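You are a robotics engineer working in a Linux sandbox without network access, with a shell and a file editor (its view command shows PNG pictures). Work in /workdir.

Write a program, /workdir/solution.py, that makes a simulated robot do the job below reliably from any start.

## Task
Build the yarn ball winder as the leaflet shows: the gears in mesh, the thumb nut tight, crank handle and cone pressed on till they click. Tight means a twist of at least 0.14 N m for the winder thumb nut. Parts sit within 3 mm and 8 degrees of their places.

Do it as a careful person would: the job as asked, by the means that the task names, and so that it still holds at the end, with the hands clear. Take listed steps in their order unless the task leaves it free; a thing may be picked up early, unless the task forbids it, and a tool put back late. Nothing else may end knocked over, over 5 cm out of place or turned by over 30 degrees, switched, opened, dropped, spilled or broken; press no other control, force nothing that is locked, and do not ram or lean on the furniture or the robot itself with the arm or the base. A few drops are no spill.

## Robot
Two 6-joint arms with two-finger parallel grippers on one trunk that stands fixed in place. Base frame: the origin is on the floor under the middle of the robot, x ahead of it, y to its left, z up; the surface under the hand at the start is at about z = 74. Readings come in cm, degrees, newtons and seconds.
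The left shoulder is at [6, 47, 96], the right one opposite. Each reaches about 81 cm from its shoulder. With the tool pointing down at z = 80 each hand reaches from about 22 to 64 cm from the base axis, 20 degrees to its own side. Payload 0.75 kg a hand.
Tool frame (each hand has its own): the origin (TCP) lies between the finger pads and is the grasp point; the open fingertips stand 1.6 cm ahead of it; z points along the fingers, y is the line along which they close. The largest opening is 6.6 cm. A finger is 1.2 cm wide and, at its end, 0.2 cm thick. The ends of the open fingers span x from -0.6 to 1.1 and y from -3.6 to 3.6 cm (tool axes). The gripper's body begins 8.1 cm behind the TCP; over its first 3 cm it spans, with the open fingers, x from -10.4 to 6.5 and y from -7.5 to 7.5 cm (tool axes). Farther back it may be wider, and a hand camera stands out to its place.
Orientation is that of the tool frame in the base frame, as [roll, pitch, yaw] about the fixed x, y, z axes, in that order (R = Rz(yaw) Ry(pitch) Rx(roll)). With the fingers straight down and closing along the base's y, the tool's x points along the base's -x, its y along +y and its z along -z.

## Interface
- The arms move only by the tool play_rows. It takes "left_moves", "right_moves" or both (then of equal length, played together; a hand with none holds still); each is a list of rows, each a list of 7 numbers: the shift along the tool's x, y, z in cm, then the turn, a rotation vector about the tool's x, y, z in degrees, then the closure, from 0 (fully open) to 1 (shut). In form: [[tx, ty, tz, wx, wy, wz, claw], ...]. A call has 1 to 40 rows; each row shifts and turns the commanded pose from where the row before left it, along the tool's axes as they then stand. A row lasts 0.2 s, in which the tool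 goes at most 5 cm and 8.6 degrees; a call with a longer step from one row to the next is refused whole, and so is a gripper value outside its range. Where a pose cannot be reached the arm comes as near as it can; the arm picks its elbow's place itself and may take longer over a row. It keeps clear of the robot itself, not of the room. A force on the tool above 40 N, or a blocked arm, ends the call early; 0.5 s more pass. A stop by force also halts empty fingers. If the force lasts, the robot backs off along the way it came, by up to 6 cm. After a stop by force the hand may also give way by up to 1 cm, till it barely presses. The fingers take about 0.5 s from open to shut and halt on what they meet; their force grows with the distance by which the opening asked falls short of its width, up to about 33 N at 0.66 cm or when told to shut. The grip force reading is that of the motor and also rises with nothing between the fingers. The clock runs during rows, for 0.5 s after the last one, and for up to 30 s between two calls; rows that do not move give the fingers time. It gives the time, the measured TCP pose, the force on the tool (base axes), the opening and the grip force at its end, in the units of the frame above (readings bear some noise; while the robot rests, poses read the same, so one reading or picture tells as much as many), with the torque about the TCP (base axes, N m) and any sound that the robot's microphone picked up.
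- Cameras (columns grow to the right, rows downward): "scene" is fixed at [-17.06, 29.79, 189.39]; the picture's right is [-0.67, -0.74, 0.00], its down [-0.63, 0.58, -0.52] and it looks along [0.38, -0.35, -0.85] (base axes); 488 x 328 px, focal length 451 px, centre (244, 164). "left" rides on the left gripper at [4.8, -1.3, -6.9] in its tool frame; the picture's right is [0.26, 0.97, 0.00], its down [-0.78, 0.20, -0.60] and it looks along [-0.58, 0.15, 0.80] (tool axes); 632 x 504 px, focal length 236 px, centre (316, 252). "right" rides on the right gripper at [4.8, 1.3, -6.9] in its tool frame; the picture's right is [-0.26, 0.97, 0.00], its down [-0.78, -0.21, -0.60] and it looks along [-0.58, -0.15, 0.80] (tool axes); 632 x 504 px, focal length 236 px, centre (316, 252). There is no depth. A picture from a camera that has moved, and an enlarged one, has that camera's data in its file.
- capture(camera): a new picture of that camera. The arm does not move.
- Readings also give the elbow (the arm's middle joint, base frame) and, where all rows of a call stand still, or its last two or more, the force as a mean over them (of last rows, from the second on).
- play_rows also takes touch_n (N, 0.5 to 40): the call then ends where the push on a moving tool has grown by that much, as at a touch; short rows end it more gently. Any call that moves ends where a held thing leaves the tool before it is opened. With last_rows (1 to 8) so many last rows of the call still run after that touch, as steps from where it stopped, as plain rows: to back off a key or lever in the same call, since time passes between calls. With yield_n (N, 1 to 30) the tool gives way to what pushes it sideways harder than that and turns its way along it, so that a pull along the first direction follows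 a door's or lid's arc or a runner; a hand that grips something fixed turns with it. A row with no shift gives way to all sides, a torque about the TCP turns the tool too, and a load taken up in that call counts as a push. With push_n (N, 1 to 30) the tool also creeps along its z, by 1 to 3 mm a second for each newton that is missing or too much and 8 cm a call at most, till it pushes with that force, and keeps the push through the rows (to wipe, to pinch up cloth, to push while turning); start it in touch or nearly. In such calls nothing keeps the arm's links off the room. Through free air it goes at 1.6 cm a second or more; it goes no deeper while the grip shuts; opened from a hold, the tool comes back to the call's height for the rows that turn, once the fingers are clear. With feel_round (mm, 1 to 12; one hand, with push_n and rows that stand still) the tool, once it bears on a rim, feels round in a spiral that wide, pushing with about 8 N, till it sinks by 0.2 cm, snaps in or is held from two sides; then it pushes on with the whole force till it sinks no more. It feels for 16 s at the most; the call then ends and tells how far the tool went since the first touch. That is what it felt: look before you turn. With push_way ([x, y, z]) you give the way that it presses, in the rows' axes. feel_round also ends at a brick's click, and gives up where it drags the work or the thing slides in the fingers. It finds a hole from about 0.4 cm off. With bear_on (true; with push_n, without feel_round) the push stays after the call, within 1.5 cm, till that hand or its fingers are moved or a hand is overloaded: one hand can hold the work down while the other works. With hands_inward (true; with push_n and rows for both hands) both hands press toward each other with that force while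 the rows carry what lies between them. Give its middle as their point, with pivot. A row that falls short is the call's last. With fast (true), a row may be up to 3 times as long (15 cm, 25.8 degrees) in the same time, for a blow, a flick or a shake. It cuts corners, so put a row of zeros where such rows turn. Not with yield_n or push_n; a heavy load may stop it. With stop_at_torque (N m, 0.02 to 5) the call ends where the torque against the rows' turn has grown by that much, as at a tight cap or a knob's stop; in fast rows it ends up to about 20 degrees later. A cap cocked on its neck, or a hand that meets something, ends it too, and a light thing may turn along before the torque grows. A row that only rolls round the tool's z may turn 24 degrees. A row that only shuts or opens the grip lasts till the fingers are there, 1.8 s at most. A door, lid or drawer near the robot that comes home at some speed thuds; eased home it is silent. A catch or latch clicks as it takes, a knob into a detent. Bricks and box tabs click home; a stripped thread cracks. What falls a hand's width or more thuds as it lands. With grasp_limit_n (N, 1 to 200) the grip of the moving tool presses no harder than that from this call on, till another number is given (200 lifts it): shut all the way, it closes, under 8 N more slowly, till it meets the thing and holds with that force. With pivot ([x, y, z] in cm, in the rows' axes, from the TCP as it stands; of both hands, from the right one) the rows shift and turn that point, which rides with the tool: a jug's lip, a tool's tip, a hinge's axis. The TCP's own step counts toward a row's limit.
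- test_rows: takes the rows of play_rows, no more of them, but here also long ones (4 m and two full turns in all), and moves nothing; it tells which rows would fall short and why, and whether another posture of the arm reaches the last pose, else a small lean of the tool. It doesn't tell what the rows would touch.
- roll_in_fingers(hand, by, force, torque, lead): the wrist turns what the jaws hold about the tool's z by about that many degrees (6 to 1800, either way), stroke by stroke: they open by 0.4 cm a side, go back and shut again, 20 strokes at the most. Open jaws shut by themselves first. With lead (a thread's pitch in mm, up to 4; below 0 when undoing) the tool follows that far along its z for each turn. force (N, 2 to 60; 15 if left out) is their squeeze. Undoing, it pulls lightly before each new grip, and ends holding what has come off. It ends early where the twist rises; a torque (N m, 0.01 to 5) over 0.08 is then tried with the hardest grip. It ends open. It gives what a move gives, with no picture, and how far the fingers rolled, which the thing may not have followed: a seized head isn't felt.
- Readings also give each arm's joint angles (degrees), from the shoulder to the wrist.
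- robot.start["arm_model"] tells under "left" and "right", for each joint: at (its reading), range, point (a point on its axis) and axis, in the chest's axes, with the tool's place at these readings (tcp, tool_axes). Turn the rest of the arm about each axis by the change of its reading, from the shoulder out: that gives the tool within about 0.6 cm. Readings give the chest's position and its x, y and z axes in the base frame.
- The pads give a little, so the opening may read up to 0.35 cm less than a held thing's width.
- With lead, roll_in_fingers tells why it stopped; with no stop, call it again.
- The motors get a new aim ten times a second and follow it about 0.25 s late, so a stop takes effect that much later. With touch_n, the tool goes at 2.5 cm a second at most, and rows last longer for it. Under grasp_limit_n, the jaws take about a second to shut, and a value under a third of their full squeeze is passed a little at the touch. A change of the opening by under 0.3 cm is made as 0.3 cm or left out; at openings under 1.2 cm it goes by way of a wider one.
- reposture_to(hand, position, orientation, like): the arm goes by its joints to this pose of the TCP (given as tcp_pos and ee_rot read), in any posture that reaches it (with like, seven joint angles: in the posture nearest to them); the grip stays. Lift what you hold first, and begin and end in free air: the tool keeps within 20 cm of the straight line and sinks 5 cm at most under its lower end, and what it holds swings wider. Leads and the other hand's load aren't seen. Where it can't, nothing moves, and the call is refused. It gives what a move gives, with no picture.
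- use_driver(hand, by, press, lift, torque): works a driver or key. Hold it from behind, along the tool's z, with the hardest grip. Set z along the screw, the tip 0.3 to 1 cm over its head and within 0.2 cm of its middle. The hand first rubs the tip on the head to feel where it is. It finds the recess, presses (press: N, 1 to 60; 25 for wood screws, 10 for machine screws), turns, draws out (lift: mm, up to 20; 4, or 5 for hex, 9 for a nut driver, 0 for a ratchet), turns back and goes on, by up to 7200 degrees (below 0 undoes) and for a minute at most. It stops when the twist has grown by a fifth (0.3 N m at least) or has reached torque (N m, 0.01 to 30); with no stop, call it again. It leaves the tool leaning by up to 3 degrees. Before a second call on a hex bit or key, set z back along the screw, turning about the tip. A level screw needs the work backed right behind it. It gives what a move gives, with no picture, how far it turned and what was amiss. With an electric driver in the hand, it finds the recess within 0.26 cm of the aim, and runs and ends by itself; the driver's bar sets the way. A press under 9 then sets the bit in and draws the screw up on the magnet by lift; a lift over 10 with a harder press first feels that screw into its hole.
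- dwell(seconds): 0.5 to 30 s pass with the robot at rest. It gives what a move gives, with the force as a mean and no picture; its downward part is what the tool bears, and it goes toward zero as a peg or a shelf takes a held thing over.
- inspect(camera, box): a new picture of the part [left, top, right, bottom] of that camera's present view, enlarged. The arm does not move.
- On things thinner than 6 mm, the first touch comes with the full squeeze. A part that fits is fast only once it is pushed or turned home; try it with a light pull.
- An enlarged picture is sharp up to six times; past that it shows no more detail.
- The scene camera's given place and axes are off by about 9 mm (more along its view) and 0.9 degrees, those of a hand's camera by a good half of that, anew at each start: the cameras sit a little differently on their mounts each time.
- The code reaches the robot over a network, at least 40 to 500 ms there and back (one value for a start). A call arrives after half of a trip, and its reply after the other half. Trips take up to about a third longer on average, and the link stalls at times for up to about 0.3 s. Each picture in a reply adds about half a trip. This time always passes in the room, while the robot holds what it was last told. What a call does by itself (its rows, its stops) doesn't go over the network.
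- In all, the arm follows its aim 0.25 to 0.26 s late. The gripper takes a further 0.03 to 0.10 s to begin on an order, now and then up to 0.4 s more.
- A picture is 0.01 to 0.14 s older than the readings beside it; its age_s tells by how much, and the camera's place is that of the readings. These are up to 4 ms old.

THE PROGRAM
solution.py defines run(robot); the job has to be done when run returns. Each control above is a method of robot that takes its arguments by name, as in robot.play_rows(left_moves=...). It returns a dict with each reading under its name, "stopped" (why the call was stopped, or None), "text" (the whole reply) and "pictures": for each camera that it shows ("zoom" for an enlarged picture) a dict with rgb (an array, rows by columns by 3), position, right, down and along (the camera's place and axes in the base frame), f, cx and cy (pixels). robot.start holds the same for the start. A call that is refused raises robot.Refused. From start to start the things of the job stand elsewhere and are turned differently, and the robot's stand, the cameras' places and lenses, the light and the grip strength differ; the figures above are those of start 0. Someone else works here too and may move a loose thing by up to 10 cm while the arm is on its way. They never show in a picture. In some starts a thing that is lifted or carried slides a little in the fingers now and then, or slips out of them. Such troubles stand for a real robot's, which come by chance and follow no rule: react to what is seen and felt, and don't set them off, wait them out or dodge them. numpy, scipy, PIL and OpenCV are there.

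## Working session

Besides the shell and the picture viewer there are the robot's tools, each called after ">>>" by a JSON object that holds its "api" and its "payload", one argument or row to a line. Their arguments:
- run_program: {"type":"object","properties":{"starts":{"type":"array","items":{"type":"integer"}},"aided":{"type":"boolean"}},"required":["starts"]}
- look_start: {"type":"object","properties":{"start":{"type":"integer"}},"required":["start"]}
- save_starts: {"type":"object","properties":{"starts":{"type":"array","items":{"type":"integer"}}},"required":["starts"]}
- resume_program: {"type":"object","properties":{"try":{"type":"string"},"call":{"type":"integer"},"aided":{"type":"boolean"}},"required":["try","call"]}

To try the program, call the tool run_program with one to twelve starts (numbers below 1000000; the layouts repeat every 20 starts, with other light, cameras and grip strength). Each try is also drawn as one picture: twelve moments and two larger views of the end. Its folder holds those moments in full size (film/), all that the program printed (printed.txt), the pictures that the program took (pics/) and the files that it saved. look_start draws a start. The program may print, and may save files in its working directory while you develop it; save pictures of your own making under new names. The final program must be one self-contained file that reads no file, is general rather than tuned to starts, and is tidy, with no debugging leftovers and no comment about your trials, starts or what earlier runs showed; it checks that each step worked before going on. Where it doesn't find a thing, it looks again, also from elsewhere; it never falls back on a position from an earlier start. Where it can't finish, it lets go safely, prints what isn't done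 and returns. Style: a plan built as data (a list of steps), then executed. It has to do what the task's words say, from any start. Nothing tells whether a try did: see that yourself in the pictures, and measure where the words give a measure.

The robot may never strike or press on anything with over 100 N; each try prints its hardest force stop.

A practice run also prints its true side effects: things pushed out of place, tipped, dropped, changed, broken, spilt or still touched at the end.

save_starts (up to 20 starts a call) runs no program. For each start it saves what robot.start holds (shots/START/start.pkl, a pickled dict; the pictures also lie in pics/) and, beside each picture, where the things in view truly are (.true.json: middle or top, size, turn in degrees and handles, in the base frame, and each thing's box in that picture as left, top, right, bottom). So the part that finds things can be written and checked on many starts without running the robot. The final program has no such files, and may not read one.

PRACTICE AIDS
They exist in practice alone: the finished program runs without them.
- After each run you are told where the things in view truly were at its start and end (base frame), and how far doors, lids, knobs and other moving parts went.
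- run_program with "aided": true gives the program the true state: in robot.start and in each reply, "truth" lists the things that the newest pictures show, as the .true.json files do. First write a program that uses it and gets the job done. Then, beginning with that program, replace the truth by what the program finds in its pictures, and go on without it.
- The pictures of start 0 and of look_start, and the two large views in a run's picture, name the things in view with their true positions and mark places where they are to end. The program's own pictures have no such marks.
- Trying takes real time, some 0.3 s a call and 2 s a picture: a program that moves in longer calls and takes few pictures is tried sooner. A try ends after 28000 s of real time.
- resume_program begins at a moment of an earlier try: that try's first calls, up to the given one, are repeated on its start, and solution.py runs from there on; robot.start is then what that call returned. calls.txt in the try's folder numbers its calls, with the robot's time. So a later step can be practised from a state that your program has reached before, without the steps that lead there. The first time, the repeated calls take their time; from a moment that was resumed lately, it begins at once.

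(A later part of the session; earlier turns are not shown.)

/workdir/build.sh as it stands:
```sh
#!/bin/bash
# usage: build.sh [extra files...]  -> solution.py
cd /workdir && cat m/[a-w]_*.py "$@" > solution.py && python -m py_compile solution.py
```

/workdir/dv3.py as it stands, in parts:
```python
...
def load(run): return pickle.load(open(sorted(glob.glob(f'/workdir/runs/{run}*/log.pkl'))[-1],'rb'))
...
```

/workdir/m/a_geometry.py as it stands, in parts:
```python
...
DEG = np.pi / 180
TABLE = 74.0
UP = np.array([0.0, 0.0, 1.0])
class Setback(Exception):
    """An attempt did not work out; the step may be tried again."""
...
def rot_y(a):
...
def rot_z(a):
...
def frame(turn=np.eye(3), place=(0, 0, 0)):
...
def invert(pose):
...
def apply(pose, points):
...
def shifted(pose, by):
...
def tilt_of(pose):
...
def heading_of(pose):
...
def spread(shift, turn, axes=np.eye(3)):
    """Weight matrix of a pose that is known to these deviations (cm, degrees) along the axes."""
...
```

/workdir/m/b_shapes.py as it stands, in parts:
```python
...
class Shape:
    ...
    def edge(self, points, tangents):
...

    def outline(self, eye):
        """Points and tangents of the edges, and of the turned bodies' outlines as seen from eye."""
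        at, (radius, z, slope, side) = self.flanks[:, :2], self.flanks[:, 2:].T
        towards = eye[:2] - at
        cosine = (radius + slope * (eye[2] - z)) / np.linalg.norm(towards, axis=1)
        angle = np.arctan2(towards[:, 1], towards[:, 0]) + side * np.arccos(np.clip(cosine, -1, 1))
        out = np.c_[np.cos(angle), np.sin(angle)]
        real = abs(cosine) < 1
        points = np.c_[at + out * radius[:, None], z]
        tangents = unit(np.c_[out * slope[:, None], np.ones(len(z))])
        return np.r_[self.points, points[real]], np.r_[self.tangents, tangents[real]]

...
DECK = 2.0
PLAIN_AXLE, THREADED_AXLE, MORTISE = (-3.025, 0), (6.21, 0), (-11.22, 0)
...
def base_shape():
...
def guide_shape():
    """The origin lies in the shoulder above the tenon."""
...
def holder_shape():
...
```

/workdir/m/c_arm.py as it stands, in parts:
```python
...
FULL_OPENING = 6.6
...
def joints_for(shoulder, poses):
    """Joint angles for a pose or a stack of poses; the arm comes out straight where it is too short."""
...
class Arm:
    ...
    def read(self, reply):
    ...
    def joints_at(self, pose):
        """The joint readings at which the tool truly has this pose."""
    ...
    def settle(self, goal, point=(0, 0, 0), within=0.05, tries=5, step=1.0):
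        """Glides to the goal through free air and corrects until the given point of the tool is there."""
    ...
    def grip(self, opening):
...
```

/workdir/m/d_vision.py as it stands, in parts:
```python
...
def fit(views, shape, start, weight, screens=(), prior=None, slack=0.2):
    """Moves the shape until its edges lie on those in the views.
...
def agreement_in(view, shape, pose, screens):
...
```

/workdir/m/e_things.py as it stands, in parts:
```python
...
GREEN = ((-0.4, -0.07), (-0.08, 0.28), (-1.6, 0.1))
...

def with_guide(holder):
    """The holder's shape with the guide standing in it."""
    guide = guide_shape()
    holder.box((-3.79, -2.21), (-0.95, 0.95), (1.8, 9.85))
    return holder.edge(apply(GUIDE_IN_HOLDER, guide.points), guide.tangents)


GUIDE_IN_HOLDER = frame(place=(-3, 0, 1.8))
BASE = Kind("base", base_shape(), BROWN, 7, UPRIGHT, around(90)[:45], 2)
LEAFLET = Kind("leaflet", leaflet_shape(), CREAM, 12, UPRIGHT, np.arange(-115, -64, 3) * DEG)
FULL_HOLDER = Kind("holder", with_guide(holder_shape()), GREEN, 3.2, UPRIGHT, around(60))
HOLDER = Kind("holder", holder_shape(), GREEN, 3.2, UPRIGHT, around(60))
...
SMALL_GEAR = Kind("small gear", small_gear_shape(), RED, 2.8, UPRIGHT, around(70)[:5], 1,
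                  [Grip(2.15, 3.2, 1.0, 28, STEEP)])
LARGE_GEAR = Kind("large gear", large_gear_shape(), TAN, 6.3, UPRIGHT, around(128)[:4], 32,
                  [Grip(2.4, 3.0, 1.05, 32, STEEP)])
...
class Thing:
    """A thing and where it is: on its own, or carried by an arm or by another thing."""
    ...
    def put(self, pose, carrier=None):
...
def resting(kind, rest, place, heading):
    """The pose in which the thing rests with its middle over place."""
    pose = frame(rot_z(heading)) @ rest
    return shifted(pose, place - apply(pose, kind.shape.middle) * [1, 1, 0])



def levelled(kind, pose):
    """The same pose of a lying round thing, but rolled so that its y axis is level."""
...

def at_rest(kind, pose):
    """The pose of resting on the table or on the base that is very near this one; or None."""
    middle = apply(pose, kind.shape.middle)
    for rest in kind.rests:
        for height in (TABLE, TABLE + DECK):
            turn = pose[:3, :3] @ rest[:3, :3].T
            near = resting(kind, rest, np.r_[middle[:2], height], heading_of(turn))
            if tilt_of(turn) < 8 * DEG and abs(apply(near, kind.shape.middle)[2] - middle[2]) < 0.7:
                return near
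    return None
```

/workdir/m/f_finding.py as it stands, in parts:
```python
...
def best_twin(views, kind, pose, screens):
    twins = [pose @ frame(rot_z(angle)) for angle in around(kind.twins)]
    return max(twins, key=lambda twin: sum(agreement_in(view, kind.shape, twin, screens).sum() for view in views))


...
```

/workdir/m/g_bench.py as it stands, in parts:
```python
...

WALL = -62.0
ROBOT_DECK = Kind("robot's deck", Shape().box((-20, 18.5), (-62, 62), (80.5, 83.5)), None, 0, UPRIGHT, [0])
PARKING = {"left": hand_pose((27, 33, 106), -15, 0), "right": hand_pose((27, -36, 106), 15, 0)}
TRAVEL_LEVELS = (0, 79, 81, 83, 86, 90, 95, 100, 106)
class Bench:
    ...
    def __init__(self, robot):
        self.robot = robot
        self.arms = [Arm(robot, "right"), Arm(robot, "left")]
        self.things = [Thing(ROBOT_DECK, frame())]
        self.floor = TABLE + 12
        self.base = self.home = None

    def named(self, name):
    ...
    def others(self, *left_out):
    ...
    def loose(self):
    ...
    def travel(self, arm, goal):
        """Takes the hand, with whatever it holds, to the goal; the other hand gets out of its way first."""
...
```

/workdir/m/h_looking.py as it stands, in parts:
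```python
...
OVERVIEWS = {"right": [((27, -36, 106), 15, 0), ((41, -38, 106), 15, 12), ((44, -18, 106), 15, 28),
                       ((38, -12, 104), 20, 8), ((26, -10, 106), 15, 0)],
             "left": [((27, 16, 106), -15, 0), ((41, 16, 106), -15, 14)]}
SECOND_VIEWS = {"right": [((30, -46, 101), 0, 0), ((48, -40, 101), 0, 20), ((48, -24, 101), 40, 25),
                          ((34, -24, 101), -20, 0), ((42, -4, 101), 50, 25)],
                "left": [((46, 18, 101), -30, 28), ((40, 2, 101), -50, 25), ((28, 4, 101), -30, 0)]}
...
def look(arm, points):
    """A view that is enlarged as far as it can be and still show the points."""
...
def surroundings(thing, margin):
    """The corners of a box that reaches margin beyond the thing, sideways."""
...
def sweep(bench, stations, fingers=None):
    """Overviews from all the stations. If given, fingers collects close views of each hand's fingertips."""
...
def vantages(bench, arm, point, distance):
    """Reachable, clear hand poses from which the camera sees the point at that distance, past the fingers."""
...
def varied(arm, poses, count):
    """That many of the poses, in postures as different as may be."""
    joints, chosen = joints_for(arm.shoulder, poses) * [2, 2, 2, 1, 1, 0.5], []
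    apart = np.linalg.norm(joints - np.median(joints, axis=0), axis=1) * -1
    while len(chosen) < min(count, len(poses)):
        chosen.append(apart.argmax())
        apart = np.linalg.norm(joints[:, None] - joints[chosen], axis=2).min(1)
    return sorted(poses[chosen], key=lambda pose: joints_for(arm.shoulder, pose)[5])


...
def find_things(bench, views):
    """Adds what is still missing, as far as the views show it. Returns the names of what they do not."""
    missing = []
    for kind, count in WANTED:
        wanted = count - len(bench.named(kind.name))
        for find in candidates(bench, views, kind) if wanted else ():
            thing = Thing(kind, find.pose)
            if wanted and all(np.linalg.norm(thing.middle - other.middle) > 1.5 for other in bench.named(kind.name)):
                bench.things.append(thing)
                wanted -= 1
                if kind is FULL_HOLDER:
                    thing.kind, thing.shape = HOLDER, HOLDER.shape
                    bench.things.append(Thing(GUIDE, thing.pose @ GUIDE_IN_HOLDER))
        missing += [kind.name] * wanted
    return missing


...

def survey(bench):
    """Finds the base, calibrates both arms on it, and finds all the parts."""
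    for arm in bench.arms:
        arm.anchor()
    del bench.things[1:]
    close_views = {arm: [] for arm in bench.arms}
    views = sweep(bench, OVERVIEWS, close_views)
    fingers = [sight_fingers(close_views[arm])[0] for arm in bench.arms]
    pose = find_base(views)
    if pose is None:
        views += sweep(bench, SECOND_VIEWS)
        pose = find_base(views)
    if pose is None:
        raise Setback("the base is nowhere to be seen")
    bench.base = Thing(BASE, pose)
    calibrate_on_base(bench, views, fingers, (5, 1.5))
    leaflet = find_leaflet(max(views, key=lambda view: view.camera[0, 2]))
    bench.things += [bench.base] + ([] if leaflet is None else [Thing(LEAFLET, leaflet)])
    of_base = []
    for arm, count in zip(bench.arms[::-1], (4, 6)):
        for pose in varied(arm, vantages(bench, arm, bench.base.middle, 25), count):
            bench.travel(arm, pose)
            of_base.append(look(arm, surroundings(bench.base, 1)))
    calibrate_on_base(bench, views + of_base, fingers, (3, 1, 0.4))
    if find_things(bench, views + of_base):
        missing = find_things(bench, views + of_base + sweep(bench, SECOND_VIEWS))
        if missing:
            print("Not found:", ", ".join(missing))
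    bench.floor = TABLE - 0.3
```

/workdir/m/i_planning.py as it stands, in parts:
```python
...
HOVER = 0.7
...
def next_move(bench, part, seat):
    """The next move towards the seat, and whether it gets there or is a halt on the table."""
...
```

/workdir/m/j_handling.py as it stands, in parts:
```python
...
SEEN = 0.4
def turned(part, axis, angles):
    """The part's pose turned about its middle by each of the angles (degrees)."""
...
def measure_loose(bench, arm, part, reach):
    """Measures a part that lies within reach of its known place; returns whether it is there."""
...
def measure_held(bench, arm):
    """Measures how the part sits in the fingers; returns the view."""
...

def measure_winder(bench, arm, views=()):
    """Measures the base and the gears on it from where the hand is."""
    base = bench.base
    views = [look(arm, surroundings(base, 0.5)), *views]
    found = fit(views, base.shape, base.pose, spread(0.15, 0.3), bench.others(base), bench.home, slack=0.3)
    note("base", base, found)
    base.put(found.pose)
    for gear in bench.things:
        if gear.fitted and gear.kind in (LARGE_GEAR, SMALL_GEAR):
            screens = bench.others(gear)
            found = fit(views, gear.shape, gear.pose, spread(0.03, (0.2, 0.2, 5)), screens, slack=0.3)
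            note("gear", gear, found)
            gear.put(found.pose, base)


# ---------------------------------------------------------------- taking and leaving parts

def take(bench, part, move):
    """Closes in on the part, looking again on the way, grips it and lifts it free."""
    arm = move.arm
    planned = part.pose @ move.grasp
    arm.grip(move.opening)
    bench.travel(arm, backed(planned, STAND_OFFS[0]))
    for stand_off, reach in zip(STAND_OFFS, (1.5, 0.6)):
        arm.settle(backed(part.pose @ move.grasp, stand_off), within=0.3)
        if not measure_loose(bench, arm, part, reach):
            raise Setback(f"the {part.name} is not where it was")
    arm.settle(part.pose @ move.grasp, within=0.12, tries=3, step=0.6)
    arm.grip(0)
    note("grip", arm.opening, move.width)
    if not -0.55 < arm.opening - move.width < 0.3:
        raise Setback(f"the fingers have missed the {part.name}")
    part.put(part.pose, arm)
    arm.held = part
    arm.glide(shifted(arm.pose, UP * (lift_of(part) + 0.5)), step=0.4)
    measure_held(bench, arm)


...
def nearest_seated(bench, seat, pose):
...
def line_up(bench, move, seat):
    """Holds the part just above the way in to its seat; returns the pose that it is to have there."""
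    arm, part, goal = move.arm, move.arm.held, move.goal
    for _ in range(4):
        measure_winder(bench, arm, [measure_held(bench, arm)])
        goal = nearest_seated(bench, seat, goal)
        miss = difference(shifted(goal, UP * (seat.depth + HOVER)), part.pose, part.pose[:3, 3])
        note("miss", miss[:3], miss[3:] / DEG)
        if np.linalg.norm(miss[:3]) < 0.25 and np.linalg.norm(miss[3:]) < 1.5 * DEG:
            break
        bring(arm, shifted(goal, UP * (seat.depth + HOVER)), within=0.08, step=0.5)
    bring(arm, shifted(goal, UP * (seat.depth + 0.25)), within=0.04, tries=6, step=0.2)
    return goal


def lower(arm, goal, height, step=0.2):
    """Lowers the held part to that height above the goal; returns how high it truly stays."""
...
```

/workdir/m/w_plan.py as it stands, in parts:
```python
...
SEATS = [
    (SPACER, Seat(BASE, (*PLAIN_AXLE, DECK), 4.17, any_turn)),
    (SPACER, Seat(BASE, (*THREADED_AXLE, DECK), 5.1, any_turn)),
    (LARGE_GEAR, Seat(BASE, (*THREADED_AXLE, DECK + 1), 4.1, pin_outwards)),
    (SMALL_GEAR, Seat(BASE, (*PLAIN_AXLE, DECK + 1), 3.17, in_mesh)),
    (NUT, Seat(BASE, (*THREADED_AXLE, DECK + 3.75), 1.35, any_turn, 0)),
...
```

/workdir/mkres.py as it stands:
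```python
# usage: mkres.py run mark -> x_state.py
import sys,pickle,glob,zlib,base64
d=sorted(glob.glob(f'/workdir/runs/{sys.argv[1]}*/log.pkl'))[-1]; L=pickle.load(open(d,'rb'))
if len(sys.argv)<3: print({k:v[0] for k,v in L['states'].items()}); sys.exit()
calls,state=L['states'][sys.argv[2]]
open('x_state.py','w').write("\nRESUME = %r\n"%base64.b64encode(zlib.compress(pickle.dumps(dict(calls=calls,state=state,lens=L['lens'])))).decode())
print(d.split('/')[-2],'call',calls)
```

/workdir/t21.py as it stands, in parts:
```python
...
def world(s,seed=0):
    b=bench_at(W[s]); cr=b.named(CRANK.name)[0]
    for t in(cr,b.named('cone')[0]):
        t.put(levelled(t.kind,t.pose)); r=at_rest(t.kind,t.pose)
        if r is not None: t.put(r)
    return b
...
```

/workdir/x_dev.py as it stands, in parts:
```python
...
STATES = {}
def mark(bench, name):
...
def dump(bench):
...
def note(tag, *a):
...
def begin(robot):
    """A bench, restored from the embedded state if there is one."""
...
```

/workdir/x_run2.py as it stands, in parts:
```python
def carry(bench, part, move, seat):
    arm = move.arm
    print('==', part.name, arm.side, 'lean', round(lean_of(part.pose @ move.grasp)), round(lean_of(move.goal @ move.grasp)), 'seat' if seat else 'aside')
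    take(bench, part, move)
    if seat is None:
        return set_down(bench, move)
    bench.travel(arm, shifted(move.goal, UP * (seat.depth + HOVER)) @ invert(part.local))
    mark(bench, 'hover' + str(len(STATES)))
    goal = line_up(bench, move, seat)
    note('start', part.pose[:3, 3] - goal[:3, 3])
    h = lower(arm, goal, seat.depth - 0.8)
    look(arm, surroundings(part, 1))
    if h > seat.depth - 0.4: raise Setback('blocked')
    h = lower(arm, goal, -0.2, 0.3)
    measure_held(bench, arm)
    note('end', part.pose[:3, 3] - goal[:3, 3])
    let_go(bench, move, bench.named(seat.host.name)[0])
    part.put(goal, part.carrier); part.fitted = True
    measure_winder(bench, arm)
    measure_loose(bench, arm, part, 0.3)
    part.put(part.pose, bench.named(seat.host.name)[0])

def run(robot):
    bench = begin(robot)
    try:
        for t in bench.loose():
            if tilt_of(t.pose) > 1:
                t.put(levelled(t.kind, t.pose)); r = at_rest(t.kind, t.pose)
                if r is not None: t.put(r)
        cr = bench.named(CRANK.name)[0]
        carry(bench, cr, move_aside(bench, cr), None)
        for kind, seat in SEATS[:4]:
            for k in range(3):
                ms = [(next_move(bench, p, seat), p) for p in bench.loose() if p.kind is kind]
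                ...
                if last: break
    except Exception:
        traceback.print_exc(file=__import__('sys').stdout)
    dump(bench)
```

```bash
cd /workdir && python - <<'E'
import re
s=open('m/h_looking.py').read()
s=s.replace('''    joints, chosen = joints_for(arm.shoulder, poses) * [2, 2, 2, 1, 1, 0.5], []
''','''    if not len(poses):
        return []
    joints, chosen = joints_for(arm.shoulder, poses) * [2, 2, 2, 1, 1, 0.5], []
''')
s=s.replace('''            thing = Thing(kind, find.pose)
''','''            thing = Thing(kind, settled(kind, find.pose))
''')
s=s.replace('''def survey(bench):''','''def find_again(bench, arm, part):
    """Seeks a part that is not where it was: first around that place, then all over the table."""
    bench.things.remove(part)
    bench.floor, views = HIGH_FLOOR, []
    arm.grip(FULL_OPENING)
    for pose in varied(arm, vantages(bench, arm, part.middle, 30), 2):
        bench.travel(arm, pose)
        views.append(look(arm, surroundings(part, 11)))
    for stations in (OVERVIEWS, SECOND_VIEWS):
        if find_things(bench, views):
            views += sweep(bench, stations)
    find_things(bench, views)
    bench.floor = LOW_FLOOR


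def survey(bench):''')
s=s.replace("bench.floor = TABLE - 0.3","bench.floor = LOW_FLOOR")
open('m/h_looking.py','w').write(s)
s=open('m/g_bench.py').read()
s=s.replace("self.floor = TABLE + 12","self.floor = HIGH_FLOOR").replace("WALL = -62.0\n","WALL = -62.0\nLOW_FLOOR, HIGH_FLOOR = TABLE - 0.3, TABLE + 12\n")
open('m/g_bench.py','w').write(s)
s=open('m/e_things.py').read()
a=s.index('def at_rest'); 
s=s[:a]+'''def settled(kind, pose):
    """The pose of resting on the table or on the base that is very near this one; else this one."""
    pose = levelled(kind, pose)
    middle = apply(pose, kind.shape.middle)
    for rest in kind.rests:
        for height in (TABLE, TABLE + DECK):
            turn = pose[:3, :3] @ rest[:3, :3].T
            near = resting(kind, rest, np.r_[middle[:2], height], heading_of(turn))
            if tilt_of(turn) < 8 * DEG and abs(apply(near, kind.shape.middle)[2] - middle[2]) < 0.7:
                return near
    return pose
'''
s=s.replace("[1, 1, 0])\n\n\n\ndef","[1, 1, 0])\n\n\ndef")
open('m/e_things.py','w').write(s)
s=open('m/j_handling.py').read()
s=s.replace("within=0.04, tries=6, step=0.2","within=0.08, tries=3, step=0.2").replace("seat.depth + 0.25","seat.depth + 0.35")
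s=s.replace('''            raise Setback(f"the {part.name} is not where it was")''','''            find_again(bench, arm, part)
            raise Setback(f"the {part.name} was not where it had been")''')
open('m/j_handling.py','w').write(s)
s=open('t21.py').read()
s=s.replace('''        t.put(levelled(t.kind,t.pose)); r=at_rest(t.kind,t.pose)
        if r is not None: t.put(r)''','''        t.put(settled(t.kind,t.pose))''')
open('t21.py','w').write(s)
s=open('x_run2.py').read()
a=s.index('        for t in bench.loose():'); b=s.index('    except Exception')
s=s[:a]+'''        for kind, seat in SEATS[2:4]:
            for k in range(4):
                ms = [(next_move(bench, p, seat), p) for p in bench.loose() if p.kind is kind]
                (m, last), p = min([m for m in ms if m[0][0]], key=lambda m: m[0][0].cost + 3 * (not m[0][1]))
                try: carry(bench, p, m, seat if last else None)
                except Setback as e:
                    print('setback', e)
                    if 'where' not in str(e): raise
                    continue
                mark(bench, kind.name + str(len(STATES)))
                if last: break
'''+s[b:]
s=s.replace("    measure_winder(bench, arm)\n","    measure_winder(bench, arm, [look(arm, surroundings(part, 1))])\n")
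open('x_run2.py','w').write(s)
E
python mkres.py 014; python mkres.py 014 spacer3;  ./build.sh x_dev.py x_state.py x_run2.py; sed -n '132,136p' runs/014_start0/calls.txt
```

```text
{'hover0': 89, 'spacer1': 106, 'hover2': 119, 'spacer3': 134}
014_start0 call 134
132 251.2 s play_rows
133 251.3 s inspect
134 251.5 s inspect
135 253.9 s play_rows
136 260.2 s play_rows
```

>>> {"api": "resume_program", "payload": {
  "try": "014_start0",
  "call": 134
}}

```text
start 0: the program ran to its end; ended at 360 s after 63 calls; force stops 0; side effects: none; picture: runs/015_start0/film.png
truly, at the start (base frame, cm): brass spacer middle [31.8, 10.5, 74.5], turned 23.0 degrees; brass spacer middle [22.8, -25.4, 74.5], turned 44.0 degrees; large gear middle [38.0, -42.6, 75.7], turned 104.0 degrees; small gear middle [49.3, -2.7, 76.0], turned 88.0 degrees; yarn guide middle [45.2, 13.0, 80.0], turned -90.0 degrees; winder thumb nut middle [21.4, -6.6, 74.6], turned -87.0 degrees; crank handle middle [40.6, -4.1, 76.9], turned -117.0 degrees; winding cone middle [52.4, -18.4, 76.6], turned -33.0 degrees; parts holder middle [45.2, 10.0, 75.6], turned -90.0 degrees; safety pin box middle [42.5, 29.0, 74.8], turned -97.0 degrees; leaflet middle [67.1, -6.3, 87.3], turned -90.0 degrees; teal mailer right inner wall middle [32.8, 37.7, 74.1], turned to 0.0 degrees (shut 90.0, open 0.0); teal mailer right wall top middle [32.8, 41.4, 74.1], turned to 0.0 degrees (shut 90.0, open 0.0); teal mailer right outer wall middle [32.8, 45.2, 74.1], turned to 0.0 degrees (shut 90.0, open 0.0)
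truly, at the end (base frame, cm): brass spacer middle [38.2, -18.7, 76.5], turned -82.0 degrees; large gear middle [38.2, -18.7, 78.7], turned 164.0 degrees; small gear middle [38.2, -9.5, 79.0], turned 140.0 degrees; yarn guide middle [45.2, 13.0, 80.0], turned -90.0 degrees; winder thumb nut middle [21.4, -6.6, 74.6], turned -87.0 degrees; crank handle middle [25.8, 0.1, 76.4], turned 56.0 degrees; winding cone middle [52.4, -18.4, 76.6], turned -33.0 degrees; parts holder middle [45.2, 10.0, 75.6], turned -90.0 degrees; leaflet middle [67.1, -6.3, 87.3], turned -90.0 degrees; teal mailer right inner wall middle [32.8, 37.7, 74.1], turned to 0.0 degrees (shut 90.0, open 0.0); teal mailer right wall top middle [32.8, 41.4, 74.1], turned to 0.0 degrees (shut 90.0, open 0.0); teal mailer right outer wall middle [32.8, 45.2, 74.1], turned to 0.0 degrees (shut 90.0, open 0.0); teal mailer right front ear middle [23.1, 46.1, 74.1], turned to -0.0 degrees (shut 90.0, open 0.0); safety pin box middle [42.5, 29.0, 74.8], turned -97.0 degrees; teal mailer right back ear middle [42.5, 46.1, 74.1], turned to 0.0 degrees (shut 90.0, open 0.0); teal mailer front wall middle [23.0, 59.0, 74.1], turned to 0.0 degrees (shut 90.0, open 0.0)
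truly, parts that move: teal mailer right inner wall turns from 90 (shut) to 0 (open) degrees: 0 at the start, 0 to 0 on the way, 0 at the end; teal mailer right wall top turns from 90 (shut) to 0 (open) degrees: 0 at the start, 0 to 0 on the way, 0 at the end; teal mailer right outer wall turns from 90 (shut) to 0 (open) degrees: 0 at the start, 0 to 0 on the way, 0 at the end; teal mailer right front ear turns from 90 (shut) to 0 (open) degrees: -0 at the start, -0 to -0 on the way, -0 at the end; teal mailer right back ear turns from 90 (shut) to 0 (open) degrees: 0 at the start, 0 to 0 on the way, 0 at the end; teal mailer front wall turns from 90 (shut) to 0 (open) degrees: 0 at the start, 0 to 0 on the way, 0 at the end
== large gear right lean 0 1 seat
c138 v0 loose large gear s0.84 n332 d[-0.44 -0.07  0.07] [-0.5  0.2  0. ]
c140 v1 loose large gear s0.01 n281 d[-0.29  0.91  0.01] [  -0.7   -0.6 -173.3]
setback the large gear was not where it had been
== large gear right lean 0 1 seat
c149 v4 loose large gear s0.86 n310 d[-0.05 -0.1  -0.09] [-0.3  0.2  0.1]
c151 v5 loose large gear s0.69 n298 d[-0.02 -0.    0.05] [ 0.4  0.4 90. ]
c155 v5 grip 2.92 3.00
c157 v6 held large gear s0.79 n211 d[-0.03  0.05 -0.01] [ -1.7  -0.4 -89.8]
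c159 v7 held large gear s0.77 n213 d[0.   0.01 0.  ] [-0.  0.  0.]
c160 v8 base base s0.81 n86 d[0.03 0.05 0.07] [-0.1 -0.7 -0. ]
c160 v8 miss [0.   0.03 0.06] [-0.24 -0.78  0.15]
c161 v8 start [-0.07 -0.03  4.3 ]
c162 v8 lower 3.30 [0.07 0.02 3.42] [-0.13 -0.01  0.28] [0.9 2.  3.8]
c164 v9 lower -0.20 [ 0.03 -0.02 -0.06] [-0.27  0.24  0.09] [ 1.4  1.7 10.2]
c165 v10 held large gear s0.77 n197 d[-0.01 -0.01  0.02] [-0.4  0.7 -1.1]
c165 v10 end [ 0.   -0.05 -0.04]
c170 v12 base base s0.72 n123 d[ 0.01 -0.02 -0.09] [0.1 0.  0.1]
c170 v12 gear large gear s0.80 n562 d[-0.   -0.01  0.  ] [-0.1  0.3 -1.1]
c171 v13 loose large gear s0.80 n283 d[-0.   -0.01 -0.01] [-0.   0.1 -0. ]
== small gear right lean 16 16 seat
c175 v14 loose small gear s0.71 n176 d[-0.06 -0.12 -0.06] [-0.3  0.3  0.1]
c177 v15 loose small gear s0.66 n170 d[ 0.01 -0.    0.11] [0.1 0.2 0.1]
c179 v15 grip 3.04 3.20
c181 v16 held small gear s0.61 n128 d[0.02 0.1  0.03] [-0.1  0.1 -0. ]
c183 v17 held small gear s0.54 n128 d[ 0.01  0.03 -0.01] [ 0.3 -0.1 -0.1]
c184 v18 base base s0.73 n26 d[ 0.07  0.03 -0.05] [ 0.2  0.2 -0.1]
c184 v18 gear large gear s0.88 n109 d[ 0.02 -0.09  0.09] [ 0.3 -0.   0.1]
c184 v18 miss [0.04 0.22 0.02] [-0.05  0.27 -0.1 ]
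c187 v18 start [-0.13 -0.11  3.24]
c188 v18 lower 2.37 [ 0.03 -0.11  2.56] [ 0.03  0.32 -0.21] [0.5 0.4 4.4]
c190 v19 lower -0.20 [ 0.01 -0.1   0.12] [-0.2   0.21 -0.14] [-2.  -3.   9.8]
c191 v20 held small gear s0.58 n122 d[ 0.    0.01 -0.  ] [-0.  -0.1  0. ]
c191 v20 end [ 0.02 -0.1   0.12]
c196 v22 base base s0.83 n142 d[-0.    0.   -0.01] [0.  0.1 0. ]
c196 v22 gear small gear s0.63 n328 d[ 0.01 -0.01 -0.01] [-0.1  0.   0.4]
c196 v22 gear large gear s0.89 n131 d[ 0.01  0.02 -0.03] [-0.1 -0.1  0. ]
c197 v23 loose small gear s0.61 n164 d[ 0.01 -0.01  0.03] [-0.5  0.1  0.2]
```

```bash
cd /workdir && python dv3.py 015 "[4,5,7,8,17,18,20,22,23]" 3 .66 0
```

```text
(no output)
```

View /workdir/v/m.png

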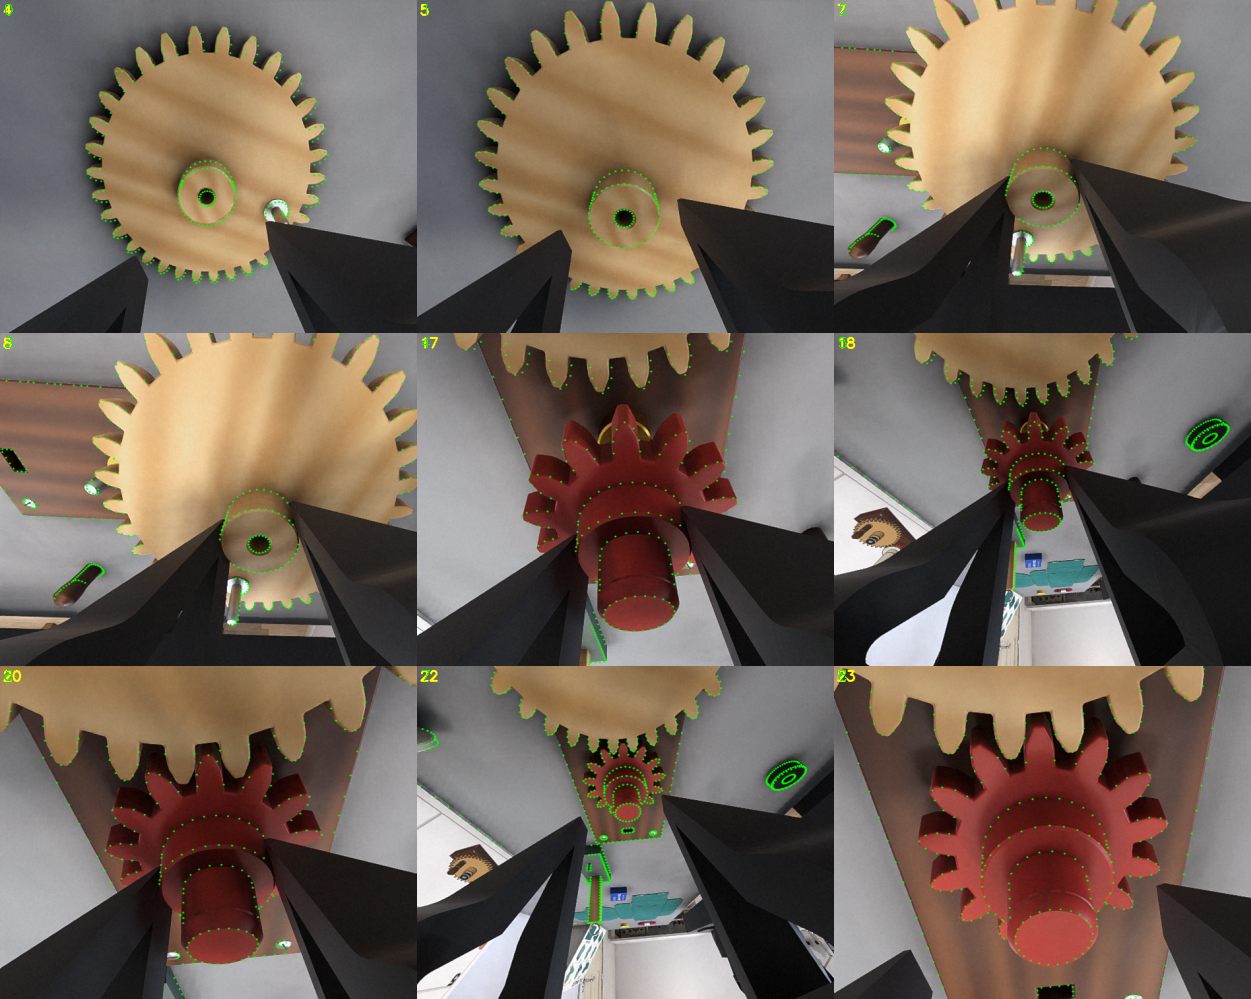

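```bash
cd /workdir && python - <<'E'
s=open('m/b_shapes.py').read()
s=s.replace('''    def outline(self, eye):''','''    def add(self, other, pose):
        """Takes in another shape that stands upright at this pose."""
        for faces in other.faces:
            normals = faces[:, :3] @ pose[:3, :3].T
            self.faces.append(np.c_[normals, faces[:, 3] - normals @ pose[:3, 3]])
        self.corners = np.r_[self.corners, apply(pose, other.corners)]
        flanks = other.flanks.copy()
        flanks[:, [0, 1, 3]] = apply(pose, flanks[:, [0, 1, 3]])
        self.flanks = np.r_[self.flanks, flanks]
        return self.edge(apply(pose, other.points), other.tangents @ pose[:3, :3].T)

    def outline(self, eye):''')
open('m/b_shapes.py','w').write(s)
s=open('m/e_things.py').read()
a=s.index('def with_guide'); b=s.index('GUIDE_IN_HOLDER = ')
s=s[:a]+s[b:]
s=s.replace('with_guide(holder_shape()), GREEN','holder_shape().add(guide_shape(), GUIDE_IN_HOLDER), GREEN')
open('m/e_things.py','w').write(s)
s=open('m/f_finding.py').read()
s=s.replace('''    return max(twins, key=lambda twin: sum(agreement_in(view, kind.shape, twin, screens).sum() for view in views))''',
'''    support = [sum((agreement_in(view, kind.shape, twin, screens) - 0.35).sum() for view in views) for twin in twins]
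    return twins[np.argmax(support)] if max(support) > support[0] + 3 else pose''')
open('m/f_finding.py','w').write(s)
s=open('m/j_handling.py').read()
a=s.index('def measure_winder'); b=s.index('# ---------------------------------------------------------------- taking and leaving')
s=s[:a]+'''def measure_winder(bench, arm, close_view):
    """Measures how the gears on the base are turned, and then the base together with them."""
    base, shape = bench.base, base_shape()
    views = [look(arm, surroundings(base, 0.5)), close_view]
    gears = [thing for thing in bench.things if thing.fitted and thing.kind in (LARGE_GEAR, SMALL_GEAR)]
    for gear in gears:
        screens = bench.others(gear)
        found = min([fit(views, gear.shape, start, spread(0.15, (0.3, 0.3, 5)), screens, slack=0.3)
                     for start in turned(gear, UP, np.r_[gear.kind.headings / DEG])], key=lambda found: -found.score)
        note("gear", gear, found)
        if found.score > SEEN:
            gear.local = frame(rot_z(heading_of(invert(base.pose) @ found.pose)), gear.local[:3, 3])
        shape.add(gear.shape, gear.local)
    found = fit(views, shape, base.pose, spread(0.15, 0.3), bench.others(base, *gears), bench.home, slack=0.3)
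    note("base", base, found)
    base.put(found.pose)


'''+s[b:]
s=s.replace("for start in turned(gear, UP, np.r_[gear.kind.headings / DEG])]","for start in turned(gear, UP, (gear.kind.headings - gear.kind.headings[2]) / DEG)]")
s=s.replace("measure_winder(bench, arm, [measure_held(bench, arm)])","measure_winder(bench, arm, measure_held(bench, arm))")
open('m/j_handling.py','w').write(s)
E
cat > x_run3.py <<'E'

def say(arm, r):
    arm.read(r)
    extra = [l for l in r['text'].split('\n') if not l.startswith(('left_', 'right_', 'chest', 'clock'))]
    print('  ', extra, r['stopped'], {k: v for k, v in r.items() if not k.startswith(('left', 'right', 'chest', 'clock', 'text', 'stopped', 'pictures', 'truth'))}, 'tcp', arm.pose[:3, 3], 'roll', round(arm.joints[5] / DEG), 'F', r[arm.side + '_wrist_force'], r[arm.side + '_ft_torque'], arm.opening)

def run(robot):
    bench = begin(robot)
    try:
        for t in bench.things:
            if t.fitted and t.kind in (LARGE_GEAR, SMALL_GEAR):
                t.local = frame(rot_z(heading_of(t.local)), [*(THREADED_AXLE if t.kind is LARGE_GEAR else PLAIN_AXLE), DECK + 1])
        kind, seat = SEATS[4]
        part = bench.named(kind.name)[0]
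        move, last = next_move(bench, part, seat); arm = move.arm
        take(bench, part, move)
        bench.travel(arm, shifted(move.goal, UP * (seat.depth + HOVER)) @ invert(part.local))
        goal = line_up(bench, move, seat)
        note('local', part.local[:3, 3])
        h = lower(arm, goal, seat.depth - 0.6)
        measure_held(bench, arm)
        note('height', part.pose[:3, 3] - goal[:3, 3])
        mark(bench, 'nut on')
        for k in range(2):
            say(arm, bench.robot.roll_in_fingers(hand=arm.side, by=360, force=15, torque=0.2, lead=1.25))
            part.put(part.pose); arm.held = None
            part.put(shifted(goal, UP * (part.pose[2, 3] - goal[2, 3])))
            measure_loose(bench, arm, part, 0.3)
            note('height', part.pose[:3, 3] - goal[:3, 3])
    except Exception:
        traceback.print_exc(file=__import__('sys').stdout)
    dump(bench)
E
python mkres.py 015; python mkres.py 015 "small gear3";  ./build.sh x_dev.py x_state.py x_run3.py
```

```text
{'hover0': 158, 'large gear1': 171, 'hover2': 182, 'small gear3': 197}
015_start0 call 197
```

>>> {"api": "resume_program", "payload": {
  "try": "015_start0",
  "call": 197
}}

```text
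start 0: the program ran to its end; ended at 507 s after 22 calls; force stops 0; side effects: none; picture: runs/016_start0/film.png
truly, at the start (base frame, cm): brass spacer middle [31.8, 10.5, 74.5], turned 23.0 degrees; brass spacer middle [22.8, -25.4, 74.5], turned 44.0 degrees; large gear middle [38.0, -42.6, 75.7], turned 104.0 degrees; small gear middle [49.3, -2.7, 76.0], turned 88.0 degrees; yarn guide middle [45.2, 13.0, 80.0], turned -90.0 degrees; winder thumb nut middle [21.4, -6.6, 74.6], turned -87.0 degrees; crank handle middle [40.6, -4.1, 76.9], turned -117.0 degrees; winding cone middle [52.4, -18.4, 76.6], turned -33.0 degrees; parts holder middle [45.2, 10.0, 75.6], turned -90.0 degrees; safety pin box middle [42.5, 29.0, 74.8], turned -97.0 degrees; leaflet middle [67.1, -6.3, 87.3], turned -90.0 degrees; teal mailer right inner wall middle [32.8, 37.7, 74.1], turned to 0.0 degrees (shut 90.0, open 0.0); teal mailer right wall top middle [32.8, 41.4, 74.1], turned to 0.0 degrees (shut 90.0, open 0.0); teal mailer right outer wall middle [32.8, 45.2, 74.1], turned to 0.0 degrees (shut 90.0, open 0.0)
truly, at the end (base frame, cm): brass spacer middle [38.2, -18.7, 76.5], turned -82.0 degrees; brass spacer middle [38.2, -9.5, 76.5], turned -15.0 degrees; large gear middle [38.2, -18.7, 78.7], turned 164.0 degrees; small gear middle [38.2, -9.5, 79.0], turned 140.0 degrees; yarn guide middle [45.2, 13.0, 80.0], turned -90.0 degrees; winder thumb nut middle [38.2, -18.7, 81.1], turned 166.0 degrees; crank handle middle [25.8, 0.1, 76.4], turned 56.0 degrees; winding cone middle [52.4, -18.4, 76.6], turned -33.0 degrees; parts holder middle [45.2, 10.0, 75.6], turned -90.0 degrees; leaflet middle [67.1, -6.3, 87.3], turned -90.0 degrees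; teal mailer right inner wall middle [32.8, 37.7, 74.1], turned to 0.0 degrees (shut 90.0, open 0.0); teal mailer right wall top middle [32.8, 41.4, 74.1], turned to 0.0 degrees (shut 90.0, open 0.0); teal mailer right outer wall middle [32.8, 45.2, 74.1], turned to 0.0 degrees (shut 90.0, open 0.0); teal mailer right front ear middle [23.1, 46.1, 74.1], turned to -0.0 degrees (shut 90.0, open 0.0); safety pin box middle [42.5, 29.0, 74.8], turned -97.0 degrees; teal mailer right back ear middle [42.5, 46.1, 74.1], turned to 0.0 degrees (shut 90.0, open 0.0)
truly, parts that move: teal mailer right inner wall turns from 90 (shut) to 0 (open) degrees: 0 at the start, 0 to 0 on the way, 0 at the end; teal mailer right wall top turns from 90 (shut) to 0 (open) degrees: 0 at the start, 0 to 0 on the way, 0 at the end; teal mailer right outer wall turns from 90 (shut) to 0 (open) degrees: 0 at the start, 0 to 0 on the way, 0 at the end; teal mailer right front ear turns from 90 (shut) to 0 (open) degrees: -0 at the start, -0 to -0 on the way, -0 at the end; teal mailer right back ear turns from 90 (shut) to 0 (open) degrees: 0 at the start, 0 to 0 on the way, 0 at the end; teal mailer front wall turns from 90 (shut) to 0 (open) degrees: 0 at the start, 0 to 0 on the way, 0 at the end
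c201 v0 loose thumb nut s0.54 n124 d[ 0.22 -0.    0.31] [ 0.4  0.5 -2.2]
c203 v1 loose thumb nut s0.47 n124 d[-0.05 -0.01 -0.2 ] [-0.4 -0.8  1.3]
c205 v1 grip 2.68 2.80
c207 v2 held thumb nut s0.43 n100 d[-0.14  0.01 -0.2 ] [-1.1 -0.4 -0. ]
c209 v3 held thumb nut s0.50 n98 d[-0.  0. -0.] [ 0.2  0.  -0. ]
c210 v4 gear small gear s0.63 n12 d[-0.1   0.04  0.02] [-0.   0.   0.2]
c210 v4 gear large gear s0.72 n326 d[-0.08 -0.07  0.15] [-0.2  0.1 -0.1]
c210 v4 base base s0.74 n376 d[-0.08 -0.08  0.13] [-0.2  0.1 -0. ]
c210 v4 miss [-0.03 -0.15  0.09] [-0.27  0.04  0.24]
c213 v4 local [ 0.01 -0.03  2.12]
c214 v4 lower 0.75 [-0.02  0.08  0.87] [ 0.18 -0.15 -0.21] [1.9 2.3 5.8]
c215 v5 held thumb nut s0.50 n99 d[-0.   -0.   -0.02] [-0.5 -0.3 -0. ]
c215 v5 height [-0.02  0.07  0.85]
   ['fingers rolled: 360.0', 'strokes: 3'] None {'fingers rolled': 360.0, 'strokes': 3} tcp [ 39.16 -18.35  82.59] roll 66 F [1.4, 0.6, 1.2] [-0.16, 0.02, 0.04] 6.55
c217 v6 loose thumb nut s0.44 n123 d[-0.13  0.09  0.24] [-0.3  0.1  0.8]
c217 v6 height [-0.13  0.09  0.98]
   ['fingers rolled: 93.0', 'strokes: 5'] None {'fingers rolled': 93.0, 'strokes': 5} tcp [ 39.17 -18.46  80.31] roll 175 F [-1.1, -1.9, 1.4] [0.19, -0.17, 0.02] 6.55
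c219 v7 loose thumb nut s0.32 n124 d[ 0.04  0.08 -0.18] [ 0.2 -0.1 -0.5]
c219 v7 height [0.   0.   0.98]
```

```bash
cd /workdir && python - <<'E'
import pickle
L=pickle.load(open('runs/016_start0/log.pkl','rb'))
for n,name,kw,r in L['trace'][-3:]: print(n,name,[l for l in r['text'].split('\n') if not l.startswith(('left','chest'))])
E
tail -8 runs/016_start0/calls.txt; python dv3.py 016 "[0,1,3,5,6,7]" 3 .66 1
```

```text
214 play_rows ['clock: 388.6', 'right_tcp_pos: [38.54, -19.31, 82.73]', 'right_ee_rot: [176.9, -0.6, -26.2]', 'right_wrist_force: [1.9, 2.3, 5.8]', 'right_ft_torque: [-0.36, 0.31, 0.0]', 'right_gripper_width: 2.66', 'right_finger_force: 32.6', 'right_joint angles: [41.2, 27.3, 0.0, 97.7, -2.2, 57.5, -111.5]', 'right_elbow: [20.32, -34.41, 119.9]', "right joints allow a turn about the tool's z of: [280.0, -60.0]"]
216 roll_in_fingers ['clock: 431.6', 'right_tcp_pos: [38.84, -19.58, 82.63]', 'right_ee_rot: [-176.5, -0.4, 154.9]', 'right_wrist_force: [1.4, 0.6, 1.2]', 'right_mean force: [2.83, 2.74, 1.19]', 'right_ft_torque: [-0.16, 0.02, 0.04]', 'right_gripper_width: 6.55', 'right_finger_force: 0.0', 'right_joint angles: [40.3, 28.0, 0.0, 96.8, -1.2, 58.6, 66.0]', 'right_elbow: [20.8, -34.49, 119.7]', 'fingers rolled: 360.0', 'strokes: 3']
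218 roll_in_fingers ['clock: 507.3', 'right_tcp_pos: [38.79, -19.64, 80.35]', 'right_ee_rot: [-178.7, 4.1, 43.6]', 'right_wrist_force: [-1.1, -1.9, 1.4]', 'right_mean force: [-0.96, -0.63, 1.54]', 'right_ft_torque: [0.19, -0.17, 0.02]', 'right_gripper_width: 6.55', 'right_finger_force: 0.1', 'right_joint angles: [39.4, 30.8, 0.0, 97.1, 1.1, 56.3, 175.1]', 'right_elbow: [21.81, -33.99, 118.71]', 'fingers rolled: 93.0', 'strokes: 5']
212 385.4 s play_rows
213 386.6 s play_rows
214 388.6 s play_rows
215 388.7 s inspect
216 431.6 s roll_in_fingers
217 431.7 s inspect
218 507.3 s roll_in_fingers
219 507.4 s inspect
```

View /workdir/v/m.png

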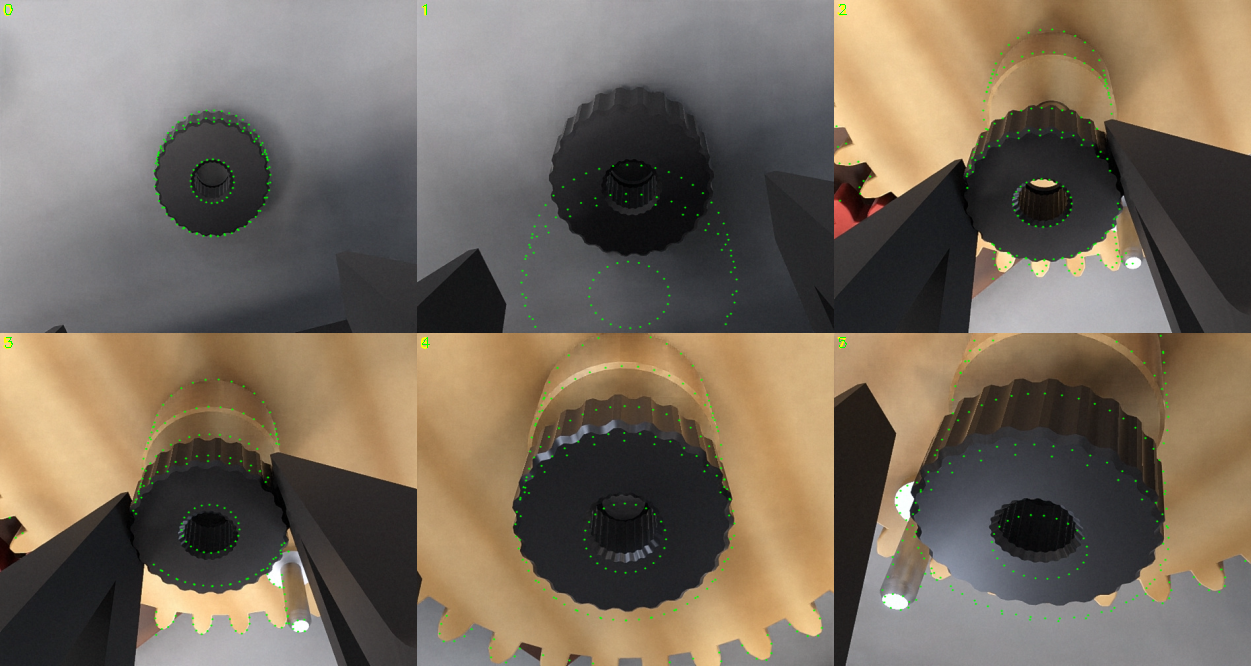

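```bash
cd /workdir && cat > x_run4.py <<'E'

def say(arm, r):
    arm.read(r)
    extra = {k: v for k, v in r.items() if not k.startswith(('left', 'right', 'chest', 'text', 'stopped', 'pictures', 'truth'))}
    print('  ', r['stopped'], extra, 'tcp', arm.pose[:3, 3], 'roll', round(arm.joints[5] / DEG, 1), round(arm.order[5] / DEG, 1), 'F', r[arm.side + '_wrist_force'][2], r[arm.side + '_ft_torque'][2], arm.opening, r[arm.side + '_finger_force'])

def run(robot):
    bench = begin(robot); arm = bench.arms[0]; part = arm.held; R = bench.robot
    try:
        goal = nearest_seated(bench, SEATS[4][1], part.pose)
        hold = arm.pose; h = 0.85
        for k in range(10):
            n = int((160 - arm.joints[5] / DEG) / 23)
            r = R.play_rows(right_moves=[[0, 0, 0, 0, 0, 23, 1]] * n + [[0] * 6 + [1]], stop_at_torque=0.08)
            arm.order = arm.order + [0, 0, 0, 0, 0, n * 23 * DEG]
            say(arm, r)
            if r['stopped']:
                mark(bench, 'stopped')
                arm.order = arm.joints
                for j in range(14):
                    r = R.play_rows(right_moves=[[0, 0, 0, 0, 0, 1, 1]] * 2 + [[0] * 6 + [1]] * 2, grasp_limit_n=200); arm.order = arm.order + [0, 0, 0, 0, 0, 2 * DEG]; say(arm, r)
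                    if abs(r['right_ft_torque'][2]) > 0.35: break
                break
            h -= 0.125 * n * 23 / 360
            arm.grip(3.6)
            t = frame(rot_z(0) @ rot_y(np.pi), goal[:3, 3] + UP * (max(h, 0) + 2.1))
            q = arm.joints_at(t); t = t @ frame(rot_z(-160 * DEG - q[5]))
            n = int((arm.order[5] / DEG + 160) / 23)
            arm.read(R.play_rows(right_moves=[[0, 0, 0, 0, 0, -23, arm.claw]] * n)); arm.order = arm.order - [0, 0, 0, 0, 0, n * 23 * DEG]
            arm.settle(t, within=0.1, tries=2)
            look(arm, apply(goal, [[x, y, z] for x in (-2, 2) for y in (-2, 2) for z in (0, 2)]))
            arm.claw = 1
            say(arm, R.play_rows(right_moves=[[0] * 6 + [1]], grasp_limit_n=8))
            mark(bench, f'stroke{k}')
    except Exception:
        traceback.print_exc(file=__import__('sys').stdout)
    dump(bench)
E
python mkres.py 016 "nut on";  ./build.sh x_dev.py x_state.py x_run4.py
```

```text
016_start0 call 215
```

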